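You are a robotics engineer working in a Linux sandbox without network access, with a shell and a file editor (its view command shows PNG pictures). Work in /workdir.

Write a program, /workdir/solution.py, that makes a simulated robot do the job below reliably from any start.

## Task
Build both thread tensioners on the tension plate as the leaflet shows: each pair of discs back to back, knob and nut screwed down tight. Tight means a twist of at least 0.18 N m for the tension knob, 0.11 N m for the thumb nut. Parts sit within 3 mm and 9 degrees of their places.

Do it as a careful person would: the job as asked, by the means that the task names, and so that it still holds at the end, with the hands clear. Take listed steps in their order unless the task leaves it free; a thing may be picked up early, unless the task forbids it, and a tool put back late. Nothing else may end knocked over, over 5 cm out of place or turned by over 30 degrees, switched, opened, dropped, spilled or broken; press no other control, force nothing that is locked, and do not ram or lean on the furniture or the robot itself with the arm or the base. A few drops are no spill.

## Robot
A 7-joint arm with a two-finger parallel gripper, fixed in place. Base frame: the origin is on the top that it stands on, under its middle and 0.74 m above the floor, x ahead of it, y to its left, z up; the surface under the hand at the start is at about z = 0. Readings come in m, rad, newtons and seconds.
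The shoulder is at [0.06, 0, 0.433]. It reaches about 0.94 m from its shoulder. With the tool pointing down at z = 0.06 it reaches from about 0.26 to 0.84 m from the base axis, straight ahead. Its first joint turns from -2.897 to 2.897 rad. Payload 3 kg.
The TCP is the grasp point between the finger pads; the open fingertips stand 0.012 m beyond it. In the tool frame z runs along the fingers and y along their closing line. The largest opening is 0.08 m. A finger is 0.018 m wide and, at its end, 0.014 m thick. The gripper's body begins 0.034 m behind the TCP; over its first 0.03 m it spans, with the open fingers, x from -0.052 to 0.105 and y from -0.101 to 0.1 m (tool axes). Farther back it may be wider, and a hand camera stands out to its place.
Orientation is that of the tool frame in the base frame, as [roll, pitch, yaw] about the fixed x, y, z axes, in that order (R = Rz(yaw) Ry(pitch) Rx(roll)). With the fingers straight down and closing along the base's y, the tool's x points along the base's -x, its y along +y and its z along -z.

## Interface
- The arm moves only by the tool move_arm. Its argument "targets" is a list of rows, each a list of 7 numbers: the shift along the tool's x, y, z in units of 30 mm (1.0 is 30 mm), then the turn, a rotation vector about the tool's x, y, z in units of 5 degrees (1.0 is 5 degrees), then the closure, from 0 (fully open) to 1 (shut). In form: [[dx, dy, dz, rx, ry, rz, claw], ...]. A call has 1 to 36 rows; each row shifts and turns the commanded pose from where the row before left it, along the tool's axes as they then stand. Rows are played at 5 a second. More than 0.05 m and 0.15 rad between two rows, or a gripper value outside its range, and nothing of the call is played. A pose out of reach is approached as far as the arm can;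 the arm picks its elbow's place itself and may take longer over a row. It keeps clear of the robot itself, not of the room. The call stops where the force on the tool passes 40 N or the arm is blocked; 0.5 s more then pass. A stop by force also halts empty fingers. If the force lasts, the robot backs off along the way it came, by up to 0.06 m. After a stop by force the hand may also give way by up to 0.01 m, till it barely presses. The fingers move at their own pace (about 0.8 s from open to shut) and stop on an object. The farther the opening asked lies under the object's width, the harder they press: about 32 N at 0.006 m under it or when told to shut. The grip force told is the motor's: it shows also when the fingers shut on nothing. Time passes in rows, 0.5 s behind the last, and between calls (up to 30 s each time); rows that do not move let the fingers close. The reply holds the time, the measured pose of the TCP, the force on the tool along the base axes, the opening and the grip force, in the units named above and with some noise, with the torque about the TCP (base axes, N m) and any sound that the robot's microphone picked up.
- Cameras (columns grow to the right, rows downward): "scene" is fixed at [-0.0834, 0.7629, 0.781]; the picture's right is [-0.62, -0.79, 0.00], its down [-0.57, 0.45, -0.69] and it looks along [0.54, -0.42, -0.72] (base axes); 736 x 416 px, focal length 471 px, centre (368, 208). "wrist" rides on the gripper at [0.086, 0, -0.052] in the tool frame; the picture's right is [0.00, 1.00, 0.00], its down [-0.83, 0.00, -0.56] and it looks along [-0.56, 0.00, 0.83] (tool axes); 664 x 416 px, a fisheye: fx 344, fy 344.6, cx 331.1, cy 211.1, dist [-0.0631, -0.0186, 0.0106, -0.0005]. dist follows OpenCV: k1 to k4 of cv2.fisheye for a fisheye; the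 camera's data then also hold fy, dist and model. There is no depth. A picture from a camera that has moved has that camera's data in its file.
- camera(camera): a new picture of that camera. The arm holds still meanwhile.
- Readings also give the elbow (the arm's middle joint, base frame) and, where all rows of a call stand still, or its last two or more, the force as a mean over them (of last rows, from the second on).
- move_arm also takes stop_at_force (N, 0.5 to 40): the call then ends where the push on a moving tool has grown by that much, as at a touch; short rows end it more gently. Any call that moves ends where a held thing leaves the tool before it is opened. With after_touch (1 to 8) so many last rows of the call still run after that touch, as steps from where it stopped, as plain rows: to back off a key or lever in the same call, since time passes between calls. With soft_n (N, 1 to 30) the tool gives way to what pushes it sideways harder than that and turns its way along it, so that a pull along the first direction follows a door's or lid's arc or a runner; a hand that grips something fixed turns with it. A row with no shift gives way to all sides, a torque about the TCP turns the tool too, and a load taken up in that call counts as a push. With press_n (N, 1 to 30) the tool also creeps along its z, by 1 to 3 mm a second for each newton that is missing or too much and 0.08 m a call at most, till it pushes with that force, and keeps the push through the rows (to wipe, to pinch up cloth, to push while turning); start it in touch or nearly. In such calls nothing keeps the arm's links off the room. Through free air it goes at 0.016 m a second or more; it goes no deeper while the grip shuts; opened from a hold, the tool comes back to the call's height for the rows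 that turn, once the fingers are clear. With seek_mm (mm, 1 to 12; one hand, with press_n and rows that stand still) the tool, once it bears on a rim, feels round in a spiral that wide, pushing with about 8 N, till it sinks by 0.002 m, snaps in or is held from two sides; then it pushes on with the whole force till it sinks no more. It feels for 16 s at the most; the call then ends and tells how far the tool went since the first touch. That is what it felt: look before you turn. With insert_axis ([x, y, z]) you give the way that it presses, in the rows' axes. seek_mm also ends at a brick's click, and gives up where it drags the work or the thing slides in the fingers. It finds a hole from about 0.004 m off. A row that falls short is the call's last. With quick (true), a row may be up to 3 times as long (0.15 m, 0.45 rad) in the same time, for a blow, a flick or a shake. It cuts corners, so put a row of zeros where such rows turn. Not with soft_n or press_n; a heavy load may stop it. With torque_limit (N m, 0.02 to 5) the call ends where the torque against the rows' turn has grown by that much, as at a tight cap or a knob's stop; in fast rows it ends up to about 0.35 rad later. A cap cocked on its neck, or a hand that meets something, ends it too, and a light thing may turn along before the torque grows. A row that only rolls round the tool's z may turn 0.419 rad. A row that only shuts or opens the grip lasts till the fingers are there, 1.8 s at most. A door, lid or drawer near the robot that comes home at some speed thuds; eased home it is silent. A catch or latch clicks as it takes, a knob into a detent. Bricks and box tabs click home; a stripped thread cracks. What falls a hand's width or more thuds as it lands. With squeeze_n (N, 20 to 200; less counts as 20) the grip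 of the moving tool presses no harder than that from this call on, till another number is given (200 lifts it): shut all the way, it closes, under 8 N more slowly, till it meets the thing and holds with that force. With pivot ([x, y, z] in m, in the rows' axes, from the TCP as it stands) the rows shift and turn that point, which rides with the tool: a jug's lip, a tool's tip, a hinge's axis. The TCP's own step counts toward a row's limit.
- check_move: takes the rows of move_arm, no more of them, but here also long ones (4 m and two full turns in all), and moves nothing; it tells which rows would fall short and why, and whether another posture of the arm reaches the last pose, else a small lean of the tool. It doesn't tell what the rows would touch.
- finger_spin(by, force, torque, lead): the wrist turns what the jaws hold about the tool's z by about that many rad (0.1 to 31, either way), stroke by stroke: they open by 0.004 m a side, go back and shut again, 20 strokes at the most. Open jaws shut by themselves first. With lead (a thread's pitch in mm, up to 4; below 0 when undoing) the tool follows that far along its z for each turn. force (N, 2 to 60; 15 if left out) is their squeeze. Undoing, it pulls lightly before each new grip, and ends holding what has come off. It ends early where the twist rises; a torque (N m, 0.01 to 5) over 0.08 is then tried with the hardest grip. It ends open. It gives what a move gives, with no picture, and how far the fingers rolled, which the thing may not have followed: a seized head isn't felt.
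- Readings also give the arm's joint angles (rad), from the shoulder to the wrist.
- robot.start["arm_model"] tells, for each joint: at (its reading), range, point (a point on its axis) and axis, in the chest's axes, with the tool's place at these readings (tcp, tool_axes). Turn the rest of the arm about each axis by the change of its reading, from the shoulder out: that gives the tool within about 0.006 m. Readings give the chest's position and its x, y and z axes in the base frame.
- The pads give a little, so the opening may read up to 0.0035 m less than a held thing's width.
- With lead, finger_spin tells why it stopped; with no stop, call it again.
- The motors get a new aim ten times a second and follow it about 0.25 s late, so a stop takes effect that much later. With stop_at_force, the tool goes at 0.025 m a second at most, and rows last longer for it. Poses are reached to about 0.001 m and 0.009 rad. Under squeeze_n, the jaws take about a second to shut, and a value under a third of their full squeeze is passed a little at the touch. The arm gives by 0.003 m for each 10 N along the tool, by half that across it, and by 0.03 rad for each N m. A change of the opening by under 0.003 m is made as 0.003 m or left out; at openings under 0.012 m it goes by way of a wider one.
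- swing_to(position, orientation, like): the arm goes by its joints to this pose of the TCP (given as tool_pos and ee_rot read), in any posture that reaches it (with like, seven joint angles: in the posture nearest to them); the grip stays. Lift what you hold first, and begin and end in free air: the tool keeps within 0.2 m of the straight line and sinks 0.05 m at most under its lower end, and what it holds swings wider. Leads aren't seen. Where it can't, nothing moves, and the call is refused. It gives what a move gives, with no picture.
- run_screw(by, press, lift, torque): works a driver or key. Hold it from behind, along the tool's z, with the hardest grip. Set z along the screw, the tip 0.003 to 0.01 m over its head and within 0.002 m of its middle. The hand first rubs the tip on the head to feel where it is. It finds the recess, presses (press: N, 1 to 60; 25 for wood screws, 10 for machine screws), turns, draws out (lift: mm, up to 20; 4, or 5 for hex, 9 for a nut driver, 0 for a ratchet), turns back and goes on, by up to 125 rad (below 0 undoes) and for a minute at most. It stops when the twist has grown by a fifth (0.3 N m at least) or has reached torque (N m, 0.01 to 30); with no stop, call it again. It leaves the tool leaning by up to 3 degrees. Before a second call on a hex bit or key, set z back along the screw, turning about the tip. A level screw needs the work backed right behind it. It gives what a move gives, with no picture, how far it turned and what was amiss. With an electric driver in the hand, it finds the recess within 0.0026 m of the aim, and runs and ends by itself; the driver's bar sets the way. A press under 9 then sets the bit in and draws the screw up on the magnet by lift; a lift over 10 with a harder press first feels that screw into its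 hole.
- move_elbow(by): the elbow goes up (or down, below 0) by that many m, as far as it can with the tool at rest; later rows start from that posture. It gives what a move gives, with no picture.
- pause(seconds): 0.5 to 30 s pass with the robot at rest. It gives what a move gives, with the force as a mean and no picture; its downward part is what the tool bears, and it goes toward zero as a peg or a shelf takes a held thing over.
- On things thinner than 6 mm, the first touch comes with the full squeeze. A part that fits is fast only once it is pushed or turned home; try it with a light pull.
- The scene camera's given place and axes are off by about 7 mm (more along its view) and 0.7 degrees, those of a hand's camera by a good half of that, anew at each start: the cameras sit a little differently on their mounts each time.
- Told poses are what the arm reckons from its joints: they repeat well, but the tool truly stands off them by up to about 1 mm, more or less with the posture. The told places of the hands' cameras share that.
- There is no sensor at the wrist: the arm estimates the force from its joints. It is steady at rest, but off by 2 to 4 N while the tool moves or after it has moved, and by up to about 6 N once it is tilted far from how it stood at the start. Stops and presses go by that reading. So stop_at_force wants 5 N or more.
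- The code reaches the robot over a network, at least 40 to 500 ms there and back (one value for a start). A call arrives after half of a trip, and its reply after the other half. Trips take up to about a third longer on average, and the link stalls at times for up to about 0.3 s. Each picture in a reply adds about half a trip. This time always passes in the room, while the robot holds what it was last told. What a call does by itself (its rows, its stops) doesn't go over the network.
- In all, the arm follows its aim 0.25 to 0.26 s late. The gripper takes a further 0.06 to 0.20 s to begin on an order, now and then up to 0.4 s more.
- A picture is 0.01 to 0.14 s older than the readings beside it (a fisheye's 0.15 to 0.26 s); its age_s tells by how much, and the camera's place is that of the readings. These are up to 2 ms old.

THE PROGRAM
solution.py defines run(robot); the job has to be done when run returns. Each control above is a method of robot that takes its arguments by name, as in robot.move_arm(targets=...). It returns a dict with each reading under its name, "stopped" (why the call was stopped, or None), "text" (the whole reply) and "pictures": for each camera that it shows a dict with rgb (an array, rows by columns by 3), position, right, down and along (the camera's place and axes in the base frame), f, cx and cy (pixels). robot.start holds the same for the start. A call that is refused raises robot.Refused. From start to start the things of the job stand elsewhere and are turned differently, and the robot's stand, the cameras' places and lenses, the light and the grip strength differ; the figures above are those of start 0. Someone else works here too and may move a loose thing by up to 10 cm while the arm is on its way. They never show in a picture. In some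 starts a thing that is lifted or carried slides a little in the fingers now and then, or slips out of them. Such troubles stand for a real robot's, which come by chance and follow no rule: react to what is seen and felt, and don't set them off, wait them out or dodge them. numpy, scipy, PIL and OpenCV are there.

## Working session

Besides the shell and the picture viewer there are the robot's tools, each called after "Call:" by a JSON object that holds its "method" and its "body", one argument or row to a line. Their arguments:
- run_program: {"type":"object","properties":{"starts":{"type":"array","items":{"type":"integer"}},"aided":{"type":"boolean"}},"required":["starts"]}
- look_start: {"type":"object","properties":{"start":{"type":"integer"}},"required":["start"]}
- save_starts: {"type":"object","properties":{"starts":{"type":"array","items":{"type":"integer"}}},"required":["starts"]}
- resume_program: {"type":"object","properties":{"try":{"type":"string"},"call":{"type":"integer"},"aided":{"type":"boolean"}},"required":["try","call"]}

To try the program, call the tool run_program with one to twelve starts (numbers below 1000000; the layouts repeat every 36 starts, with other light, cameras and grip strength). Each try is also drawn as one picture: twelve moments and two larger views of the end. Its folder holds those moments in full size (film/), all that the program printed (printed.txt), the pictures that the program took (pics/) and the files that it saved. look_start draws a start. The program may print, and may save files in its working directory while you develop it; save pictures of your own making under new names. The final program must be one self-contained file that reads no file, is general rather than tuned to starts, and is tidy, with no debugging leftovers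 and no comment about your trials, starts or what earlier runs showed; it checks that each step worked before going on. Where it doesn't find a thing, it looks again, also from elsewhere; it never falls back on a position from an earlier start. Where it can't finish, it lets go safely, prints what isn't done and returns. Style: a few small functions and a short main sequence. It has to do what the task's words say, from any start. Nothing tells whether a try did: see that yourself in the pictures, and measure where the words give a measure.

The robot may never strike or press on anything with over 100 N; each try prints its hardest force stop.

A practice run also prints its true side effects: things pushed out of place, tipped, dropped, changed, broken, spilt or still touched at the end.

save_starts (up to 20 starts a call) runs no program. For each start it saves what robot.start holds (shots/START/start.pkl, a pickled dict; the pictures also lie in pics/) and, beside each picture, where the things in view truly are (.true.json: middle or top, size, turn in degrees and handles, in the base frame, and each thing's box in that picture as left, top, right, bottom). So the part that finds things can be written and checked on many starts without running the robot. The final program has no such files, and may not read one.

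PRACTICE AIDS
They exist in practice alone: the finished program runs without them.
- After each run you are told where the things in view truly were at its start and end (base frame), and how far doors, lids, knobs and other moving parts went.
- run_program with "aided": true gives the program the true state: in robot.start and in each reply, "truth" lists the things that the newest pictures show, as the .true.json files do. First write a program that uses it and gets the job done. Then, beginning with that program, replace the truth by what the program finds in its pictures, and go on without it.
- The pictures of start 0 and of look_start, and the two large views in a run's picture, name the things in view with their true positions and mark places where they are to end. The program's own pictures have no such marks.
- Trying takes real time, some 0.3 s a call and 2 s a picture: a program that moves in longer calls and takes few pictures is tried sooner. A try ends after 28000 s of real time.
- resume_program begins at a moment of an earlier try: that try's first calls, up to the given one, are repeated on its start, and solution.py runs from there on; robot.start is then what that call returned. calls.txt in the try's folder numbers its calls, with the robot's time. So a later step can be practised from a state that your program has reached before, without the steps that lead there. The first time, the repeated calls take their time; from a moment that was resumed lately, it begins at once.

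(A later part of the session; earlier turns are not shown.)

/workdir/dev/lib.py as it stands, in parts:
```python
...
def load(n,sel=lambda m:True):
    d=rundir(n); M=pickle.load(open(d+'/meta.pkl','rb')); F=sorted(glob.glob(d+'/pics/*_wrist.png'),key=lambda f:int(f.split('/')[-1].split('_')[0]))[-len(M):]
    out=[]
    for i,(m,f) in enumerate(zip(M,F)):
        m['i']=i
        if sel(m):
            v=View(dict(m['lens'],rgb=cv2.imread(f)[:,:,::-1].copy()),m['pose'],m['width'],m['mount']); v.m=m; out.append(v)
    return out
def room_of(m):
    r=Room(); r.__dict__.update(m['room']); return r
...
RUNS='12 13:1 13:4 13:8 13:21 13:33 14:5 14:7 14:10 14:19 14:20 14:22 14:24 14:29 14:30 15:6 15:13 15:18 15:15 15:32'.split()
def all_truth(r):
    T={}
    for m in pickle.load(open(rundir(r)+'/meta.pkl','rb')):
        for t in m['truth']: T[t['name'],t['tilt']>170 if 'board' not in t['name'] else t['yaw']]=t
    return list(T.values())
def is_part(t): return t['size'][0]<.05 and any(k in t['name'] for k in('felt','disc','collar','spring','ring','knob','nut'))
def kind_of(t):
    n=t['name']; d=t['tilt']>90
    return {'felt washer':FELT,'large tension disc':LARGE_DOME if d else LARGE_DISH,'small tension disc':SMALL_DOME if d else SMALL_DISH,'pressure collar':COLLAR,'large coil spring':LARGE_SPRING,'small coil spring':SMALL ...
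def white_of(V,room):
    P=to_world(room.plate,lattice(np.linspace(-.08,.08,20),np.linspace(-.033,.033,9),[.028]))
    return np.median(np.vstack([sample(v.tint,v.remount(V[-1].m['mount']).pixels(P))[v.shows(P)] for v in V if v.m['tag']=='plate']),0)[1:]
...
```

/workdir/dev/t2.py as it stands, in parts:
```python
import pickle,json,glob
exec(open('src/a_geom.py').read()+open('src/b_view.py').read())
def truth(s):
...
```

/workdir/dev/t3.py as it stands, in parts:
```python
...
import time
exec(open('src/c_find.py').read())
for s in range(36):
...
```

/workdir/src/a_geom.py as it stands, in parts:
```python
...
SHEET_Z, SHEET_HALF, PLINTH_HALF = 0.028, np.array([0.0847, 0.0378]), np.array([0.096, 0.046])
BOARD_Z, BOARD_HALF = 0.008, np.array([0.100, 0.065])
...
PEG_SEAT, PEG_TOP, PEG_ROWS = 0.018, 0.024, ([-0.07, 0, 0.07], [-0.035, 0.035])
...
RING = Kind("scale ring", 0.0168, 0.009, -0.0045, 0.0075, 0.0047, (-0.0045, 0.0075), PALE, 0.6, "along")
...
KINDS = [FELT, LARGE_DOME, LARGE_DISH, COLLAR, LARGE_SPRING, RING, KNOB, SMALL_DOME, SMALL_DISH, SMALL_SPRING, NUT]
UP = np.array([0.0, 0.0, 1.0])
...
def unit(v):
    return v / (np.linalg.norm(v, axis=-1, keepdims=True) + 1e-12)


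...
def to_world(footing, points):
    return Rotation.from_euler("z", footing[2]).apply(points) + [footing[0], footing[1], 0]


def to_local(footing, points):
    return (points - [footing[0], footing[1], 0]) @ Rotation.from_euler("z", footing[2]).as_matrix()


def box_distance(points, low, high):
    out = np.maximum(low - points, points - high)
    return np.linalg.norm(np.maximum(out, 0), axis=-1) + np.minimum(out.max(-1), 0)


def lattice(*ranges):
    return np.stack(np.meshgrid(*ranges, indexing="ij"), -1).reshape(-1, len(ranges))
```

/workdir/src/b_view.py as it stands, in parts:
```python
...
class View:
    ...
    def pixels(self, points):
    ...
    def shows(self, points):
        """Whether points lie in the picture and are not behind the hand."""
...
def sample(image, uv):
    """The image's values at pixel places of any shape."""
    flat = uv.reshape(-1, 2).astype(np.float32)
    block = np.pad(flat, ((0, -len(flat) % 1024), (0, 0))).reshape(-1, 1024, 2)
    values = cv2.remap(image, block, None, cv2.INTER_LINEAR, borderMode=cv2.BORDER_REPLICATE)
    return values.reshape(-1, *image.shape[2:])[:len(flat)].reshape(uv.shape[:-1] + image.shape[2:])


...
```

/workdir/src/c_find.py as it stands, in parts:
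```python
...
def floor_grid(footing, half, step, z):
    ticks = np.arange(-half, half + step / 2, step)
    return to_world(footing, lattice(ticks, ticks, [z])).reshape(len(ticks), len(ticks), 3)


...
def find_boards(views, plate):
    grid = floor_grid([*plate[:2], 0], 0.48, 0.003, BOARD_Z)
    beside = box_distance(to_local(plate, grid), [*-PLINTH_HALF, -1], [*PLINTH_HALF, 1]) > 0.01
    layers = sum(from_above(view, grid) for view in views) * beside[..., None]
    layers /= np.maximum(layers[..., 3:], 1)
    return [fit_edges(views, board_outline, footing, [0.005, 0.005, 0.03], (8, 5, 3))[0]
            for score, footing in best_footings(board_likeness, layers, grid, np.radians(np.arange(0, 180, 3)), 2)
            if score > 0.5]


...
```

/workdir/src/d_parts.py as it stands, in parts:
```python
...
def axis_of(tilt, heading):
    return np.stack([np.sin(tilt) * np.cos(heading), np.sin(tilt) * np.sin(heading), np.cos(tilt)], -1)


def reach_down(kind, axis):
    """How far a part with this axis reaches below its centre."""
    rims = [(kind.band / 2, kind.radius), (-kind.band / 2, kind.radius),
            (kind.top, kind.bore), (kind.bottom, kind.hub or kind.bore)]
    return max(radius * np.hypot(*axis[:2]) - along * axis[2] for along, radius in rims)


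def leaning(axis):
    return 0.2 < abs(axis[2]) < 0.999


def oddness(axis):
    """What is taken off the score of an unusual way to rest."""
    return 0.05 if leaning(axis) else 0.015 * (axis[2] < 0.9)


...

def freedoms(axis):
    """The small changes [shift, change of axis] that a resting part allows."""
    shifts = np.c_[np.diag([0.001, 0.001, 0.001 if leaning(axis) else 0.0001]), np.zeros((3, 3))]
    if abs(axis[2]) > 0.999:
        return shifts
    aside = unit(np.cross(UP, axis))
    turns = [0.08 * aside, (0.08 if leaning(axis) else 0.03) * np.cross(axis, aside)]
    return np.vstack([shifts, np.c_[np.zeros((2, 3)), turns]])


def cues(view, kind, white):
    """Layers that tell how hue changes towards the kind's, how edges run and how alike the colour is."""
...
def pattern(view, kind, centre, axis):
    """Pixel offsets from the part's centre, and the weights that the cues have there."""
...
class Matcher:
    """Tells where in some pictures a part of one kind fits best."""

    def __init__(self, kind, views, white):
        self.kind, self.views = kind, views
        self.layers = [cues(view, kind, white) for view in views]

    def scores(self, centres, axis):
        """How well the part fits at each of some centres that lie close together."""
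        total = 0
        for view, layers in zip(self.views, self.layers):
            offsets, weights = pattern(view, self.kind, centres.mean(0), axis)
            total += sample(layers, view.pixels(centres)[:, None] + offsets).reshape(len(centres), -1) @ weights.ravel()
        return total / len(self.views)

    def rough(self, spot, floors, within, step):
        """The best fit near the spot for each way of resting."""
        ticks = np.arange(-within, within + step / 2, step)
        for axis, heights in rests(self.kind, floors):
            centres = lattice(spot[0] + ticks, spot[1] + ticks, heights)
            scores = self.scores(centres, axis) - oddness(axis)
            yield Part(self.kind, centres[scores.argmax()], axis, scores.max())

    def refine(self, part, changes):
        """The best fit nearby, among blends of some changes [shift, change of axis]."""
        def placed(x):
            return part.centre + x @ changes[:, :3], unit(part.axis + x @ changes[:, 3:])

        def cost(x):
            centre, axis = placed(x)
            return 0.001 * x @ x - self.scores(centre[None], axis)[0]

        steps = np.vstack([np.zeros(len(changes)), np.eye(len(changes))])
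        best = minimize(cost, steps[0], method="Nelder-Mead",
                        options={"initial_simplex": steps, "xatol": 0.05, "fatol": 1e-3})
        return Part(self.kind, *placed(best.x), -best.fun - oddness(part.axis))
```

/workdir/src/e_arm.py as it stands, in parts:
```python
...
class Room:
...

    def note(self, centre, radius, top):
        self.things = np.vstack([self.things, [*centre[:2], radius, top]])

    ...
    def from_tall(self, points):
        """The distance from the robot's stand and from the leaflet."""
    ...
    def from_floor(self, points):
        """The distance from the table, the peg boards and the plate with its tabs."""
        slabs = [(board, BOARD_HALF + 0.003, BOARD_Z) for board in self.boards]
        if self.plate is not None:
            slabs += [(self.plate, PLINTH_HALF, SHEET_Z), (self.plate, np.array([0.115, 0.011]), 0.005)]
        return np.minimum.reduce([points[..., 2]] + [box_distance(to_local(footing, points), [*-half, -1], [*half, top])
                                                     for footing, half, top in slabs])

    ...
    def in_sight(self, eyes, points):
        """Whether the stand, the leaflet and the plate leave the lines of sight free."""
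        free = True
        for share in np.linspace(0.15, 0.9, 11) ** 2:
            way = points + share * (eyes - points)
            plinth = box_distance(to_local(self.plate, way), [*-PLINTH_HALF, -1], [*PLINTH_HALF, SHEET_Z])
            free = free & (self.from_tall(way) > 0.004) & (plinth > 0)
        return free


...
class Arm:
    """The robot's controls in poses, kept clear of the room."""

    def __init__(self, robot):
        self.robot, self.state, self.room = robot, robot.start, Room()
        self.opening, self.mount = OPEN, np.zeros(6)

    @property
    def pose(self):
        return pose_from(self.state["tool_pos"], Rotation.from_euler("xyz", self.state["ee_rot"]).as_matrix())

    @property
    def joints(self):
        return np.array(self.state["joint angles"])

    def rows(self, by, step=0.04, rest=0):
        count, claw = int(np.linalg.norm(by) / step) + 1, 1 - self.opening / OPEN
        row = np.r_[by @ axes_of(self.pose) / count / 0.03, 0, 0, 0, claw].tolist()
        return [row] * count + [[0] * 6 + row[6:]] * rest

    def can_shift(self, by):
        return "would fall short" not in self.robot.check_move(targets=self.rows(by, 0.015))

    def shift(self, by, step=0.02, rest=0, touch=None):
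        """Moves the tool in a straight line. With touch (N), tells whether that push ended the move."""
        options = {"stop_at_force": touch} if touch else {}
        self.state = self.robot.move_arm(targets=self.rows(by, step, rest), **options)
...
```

View /workdir/v/a.png

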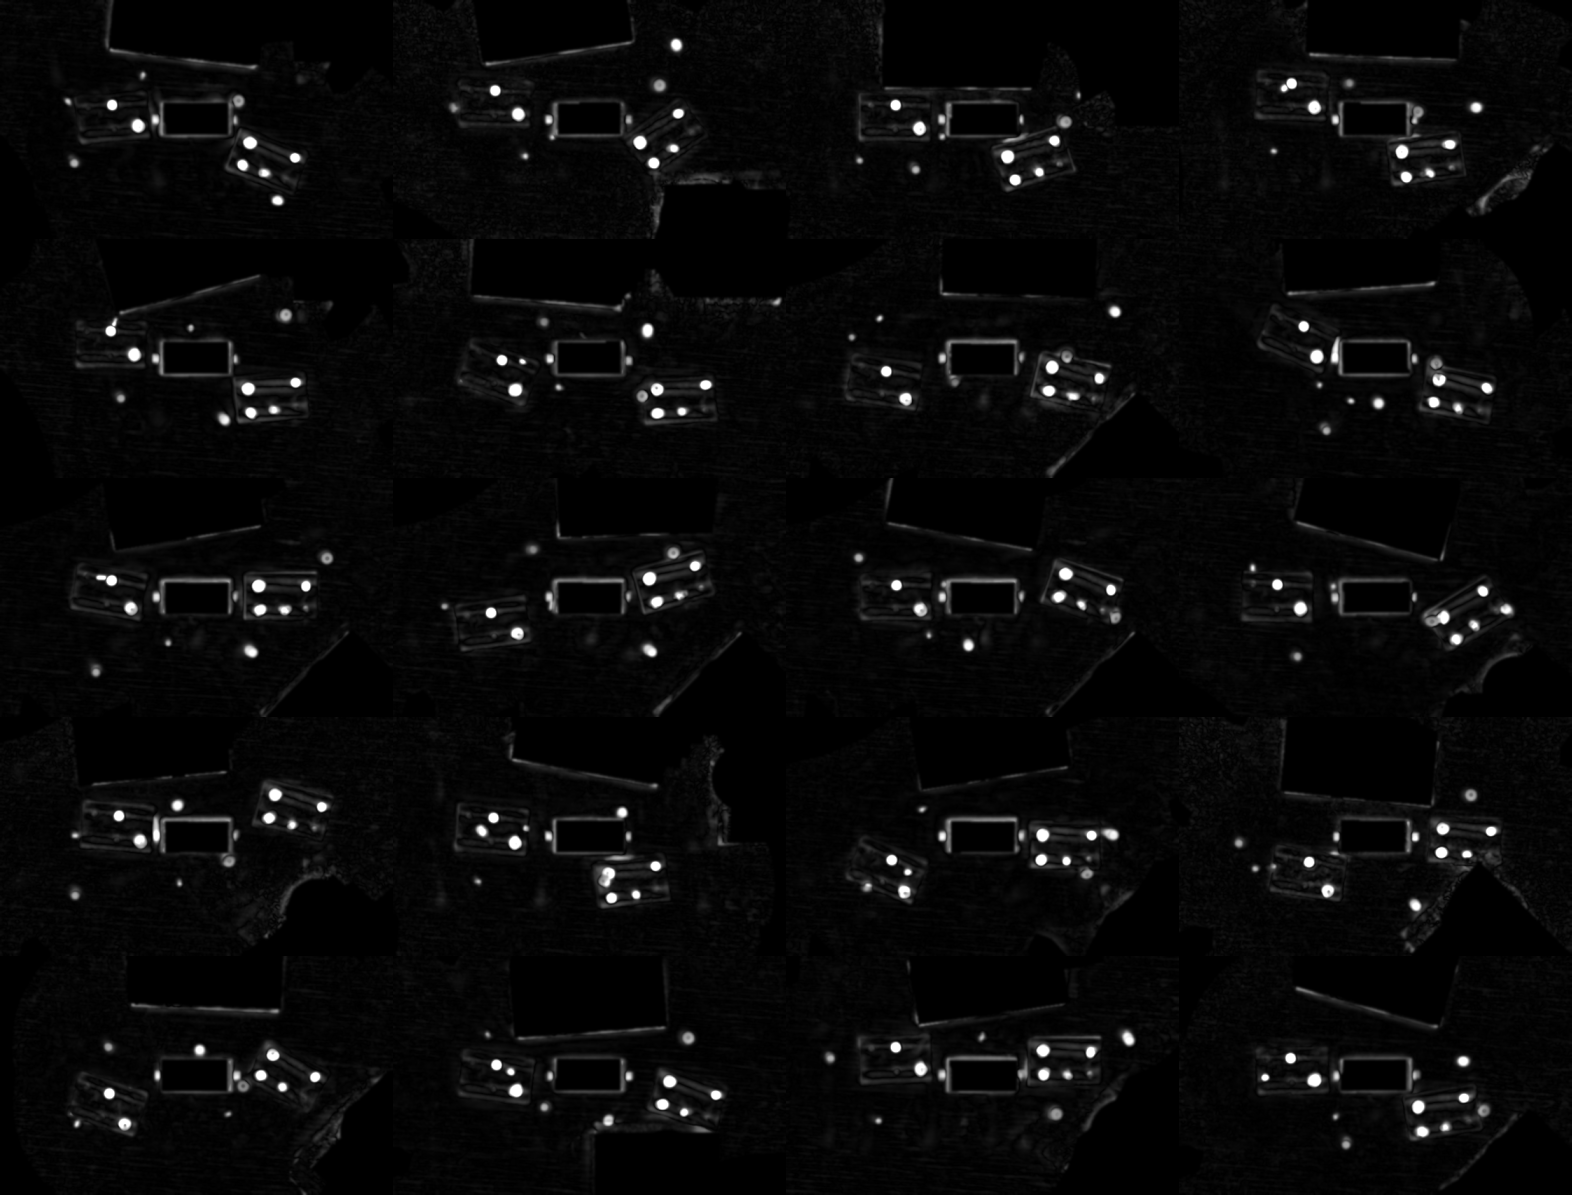

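```bash
cd /workdir && python3 - <<'E'
s=open('src/d_parts.py').read()
i=s.index('def oddness'); j=s.index('def freedoms')
s=s[:i]+'''def oddness(kind, centre, axis):
    """What is taken off the score of an unusual way to rest."""
    if leaning(axis):
        return 0.03 if kind is RING else 0.15
    return 0.015 * (axis[2] < 0.9) + 0.1 * (kind.pegged and abs(centre[2] + kind.mouths[0] - PEG_SEAT) > 0.001)


def rests(kind, floors, turn):
    """The ways a part may have come to rest, as its axis and the heights of its centre."""
    level = floors[floors != PEG_SEAT]
    if kind.pegged and PEG_SEAT in floors:
        yield UP, [PEG_SEAT - kind.mouths[0]]
    for axis in (UP,) if kind.either_way or kind.pegged else (UP, -UP):
        yield axis, level + reach_down(kind, axis)
    if kind.band < 0.6 * kind.radius:
        for axis in axis_of(*lattice([0.25, 0.55], np.radians(np.arange(0, 360, 2 * turn))).T):
            yield axis, level[0] + np.arange(0, 0.011, 0.0025) + reach_down(kind, axis)
    else:
        for axis in axis_of(*np.radians(lattice([90], np.arange(0, 180 if kind.either_way else 360, turn))).T):
            yield axis, level + reach_down(kind, axis)


'''+s[j:]
s=s.replace('''        for axis, heights in rests(self.kind, floors):
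            centres = lattice(spot[0] + ticks, spot[1] + ticks, heights)
            scores = self.scores(centres, axis) - oddness(axis)
''','''        for axis, heights in rests(self.kind, floors, turn):
            centres = lattice(spot[0] + ticks, spot[1] + ticks, heights)
            scores = self.scores(centres, axis) - oddness(self.kind, centres[0], axis)
''').replace('def rough(self, spot, floors, within, step):','def rough(self, spot, floors, within, step, turn):').replace('oddness(part.axis)','oddness(*part[:3])')
s=s.replace('''    def __init__(self, kind, views, white):
        self.kind, self.views = kind, views
        self.layers = [cues(view, kind, white) for view in views]
''','''    def __init__(self, kind, views, white):
        self.kind, self.views = kind, views
        self.layers = {view: cues(view, kind, white) for view in views}
''').replace('''        for view, layers in zip(self.views, self.layers):
            offsets, weights = pattern(view, self.kind, centres.mean(0), axis)
            total += sample(layers, view.pixels(centres)[:, None] + offsets).reshape(len(centres), -1) @ weights.ravel()
''','''        for view in self.views:
            offsets, weights = pattern(view, self.kind, centres.mean(0), axis)
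            values = sample(self.layers[view], view.pixels(centres)[:, None] + offsets)
            total += values.reshape(len(centres), -1) @ weights.ravel()
''')
open('src/d_parts.py','w').write(s)
s=open('src/e_arm.py').read()
s=s.replace('''    def note(self''','''    @property
    def pegs(self):
        return np.reshape([to_world(board, lattice(*PEG_ROWS, [PEG_TOP])) for board in self.boards], (-1, 3))

    def floors(self, spot, within):
        """The heights of the surfaces near a spot, the lowest level one first."""
        board = min([from_slab(board, BOARD_HALF, 1, spot) for board in self.boards], default=1)
        plinth = from_slab(self.plate, PLINTH_HALF, 1, spot)
        peg = np.linalg.norm(self.pegs[:, :2] - spot[:2], axis=1).min(initial=1)
        return np.array([0, BOARD_Z, SHEET_Z, PEG_SEAT])[np.array([-min(board, plinth), board, plinth, peg]) < within]

    def note(self''')
s=s.replace('''        return np.minimum.reduce([points[..., 2]] + [box_distance(to_local(footing, points), [*-half, -1], [*half, top])
                                                     for footing, half, top in slabs])''','''        return np.minimum.reduce([points[..., 2]] + [from_slab(*slab, points) for slab in slabs])''')
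s=s.replace('''            plinth = box_distance(to_local(self.plate, way), [*-PLINTH_HALF, -1], [*PLINTH_HALF, SHEET_Z])
            free = free & (self.from_tall(way) > 0.004) & (plinth > 0)''','''            free = free & (self.from_tall(way) > 0.004) & (from_slab(self.plate, PLINTH_HALF, SHEET_Z, way) > 0)''')
open('src/e_arm.py','w').write(s)
s=open('src/a_geom.py').read()
s=s.replace('''def lattice''','''def from_slab(footing, half, top, points):
    return box_distance(to_local(footing, points), [*-half, -1], [*half, top])


def lattice''')
open('src/a_geom.py','w').write(s)
s=open('src/c_find.py').read()
s=s.replace("box_distance(to_local(plate, grid), [*-PLINTH_HALF, -1], [*PLINTH_HALF, 1]) > 0.01","from_slab(plate, PLINTH_HALF, 1, grid) > 0.01")
open('src/c_find.py','w').write(s)
E
cat > src/g_stock.py <<'E'
# ---------------------------------------------------------------- keeping track of the parts

def strange_spots(views, room, spacing):
    """Spots around the plate whose colour differs from the wood next to them."""
    grid, total = floor_grid(room.plate, 0.6, 0.002, 0.012)[:, 90:-90], 1e-9
    for view in views:
        seen = view.shows(grid) & (unit(view.place - grid)[..., 2] > 0.6)
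        seen[seen] = room.in_sight(view.place, grid[seen])
        tint = (sample(view.tint, view.pixels(grid)) - [4, 0, 0]) * [30, 100, 100]
        tint = np.clip(tint + 110, 0, 255).astype(np.uint8)
        weight = seen / np.linalg.norm(view.place - grid, axis=-1) ** 6
        total += np.dstack([tint - cv2.medianBlur(tint, 31).astype(float), seen]) * weight[..., None]
    off = cv2.GaussianBlur(total[..., :3] / total[..., 3:], (0, 0), 1.5)
    off[..., 1] -= np.clip(off[..., 1], 0, 30)
    strange = (np.linalg.norm(off, axis=-1) > 9) | (from_slab(room.plate, PLINTH_HALF, 1, grid) < 0)
    return np.unique(np.round(grid[strange] * [1, 1, 0] / spacing), axis=0) * spacing + 0.012 * UP


def clearest(views, room, spot):
    """The three pictures that show a spot best."""
    around = spot + lattice([-0.01, 0.01], [-0.01, 0.01], [0]) + UP * room.floors(spot, 1e-6)[0]
    worth = [np.mean(view.shows(around) & room.in_sight(view.place, around)) ** 2
             * unit(view.place - spot)[2] / np.linalg.norm(view.place - spot) for view in views]
    return [views[i] for i in np.argsort(worth)[-3:]]


def same_place(a, b):
    return np.linalg.norm(a.centre[:2] - b.centre[:2]) < 0.9 * max(a.kind.radius, b.kind.radius)


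def allot(fits):
    """At most one fit for each kind and for each place, the best ones."""
    parts = {}
    for fit in sorted(fits, key=lambda part: -part.score):
        if fit.kind not in parts and not any(same_place(fit, part) for part in parts.values()):
            parts[fit.kind] = fit
    return parts


def rough_fits(views, room, white, kinds):
    spots = [(spot, room.floors(spot, 0.018), clearest(views, room, spot)) for spot in strange_spots(views, room, 0.024)]
    for kind in kinds:
        matcher = Matcher(kind, views, white)
        for spot, floors, matcher.views in spots:
            yield max(matcher.rough(spot, floors, 0.012, 0.002, 30), key=lambda part: part.score)
E
cat > dev/t18.py <<'E'
from lib import *
from multiprocessing import Pool
np.set_printoptions(precision=2)
BB=pickle.load(open('/tmp/boards.pkl','rb'))
def one(r):
    cv2.setNumThreads(1); t0=time.time()
    V=load(r,lambda m:m['tag'] in('survey','plate')); room=room_of(V[-1].m); white=white_of(V,room); room.boards=BB[r]
    T={kind_of(t):t for t in all_truth(r) if is_part(t)}
    F=list(rough_fits(V,room,white,KINDS)); P=allot(F); o=[]
    for k,t in T.items():
        p=P[k]; e=np.linalg.norm(p.centre[:2]-t['centre'][:2])*1e3
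        others=[f.score for f in F if f.kind==k and not any(same_place(f,q) for q in P.values())]
        o.append(f"{k.name[:7]}{'' if e<4 else ' OFF%d'%e} {p.score:.2f}/{max(others):.2f}")
    print(r,len(F)//11,round(time.time()-t0),', '.join(o),flush=True)
Pool(2).map(one,sys.argv[1:] or RUNS,1)
E
export OMP_NUM_THREADS=1 OPENBLAS_NUM_THREADS=1; timeout 570 python3 dev/t18.py 12 13:1 13:21 14:19 14:22 14:29
```

```text
12 131 105 felt wa 0.70/0.21, lower l 0.76/0.29, upper l 0.77/0.25, pressur 0.72/0.34, large s 0.63/0.43, scale r 0.63/0.33, lower s 0.78/0.08, upper s 0.68/0.07, small s 0.64/0.46, tension 0.50/0.25, thumb n 0.64/0.38
13:1 148 118 felt wa 0.82/0.05, lower l 0.76/0.31, upper l 0.82/0.31, pressur 0.72/0.37, large s 0.65/0.46, scale r 0.74/0.37, lower s 0.71/0.14, upper s 0.71/0.13, small s 0.47/0.46, tension 0.73/0.20, thumb n 0.39/0.37
13:21 127 116 felt wa 0.70/0.22, lower l 0.79/0.28, upper l 0.77/0.26, pressur 0.71/0.37, large s 0.69/0.43, scale r 0.65/0.35, lower s 0.67/0.21, upper s 0.72/0.11, small s OFF203 0.42/0.40, tension 0.63/0.21, thumb n 0.77/0.32
14:19 149 135 felt wa 0.70/0.07, lower l 0.80/0.33, upper l 0.83/0.33, pressur 0.54/0.36, scale r 0.74/0.31, upper s 0.68/0.23, small s OFF28 0.44/0.43, tension 0.60/0.21, thumb n 0.61/0.34, large s 0.63/0.47, lower s 0.77/0.24
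14:22 137 107 felt wa 0.70/0.03, lower l 0.66/0.32, upper l 0.80/0.30, pressur 0.64/0.41, large s 0.43/0.42, scale r 0.61/0.34, lower s 0.75/0.21, upper s 0.69/0.22, small s 0.65/0.45, tension 0.59/0.22, thumb n 0.60/0.35
14:29 129 99 felt wa 0.76/0.15, lower l 0.54/0.28, upper l 0.76/0.27, pressur 0.63/0.35, large s 0.61/0.48, scale r 0.59/0.32, lower s 0.74/0.09, upper s 0.63/0.06, small s 0.53/0.48, tension 0.64/0.24, thumb n 0.73/0.37
```

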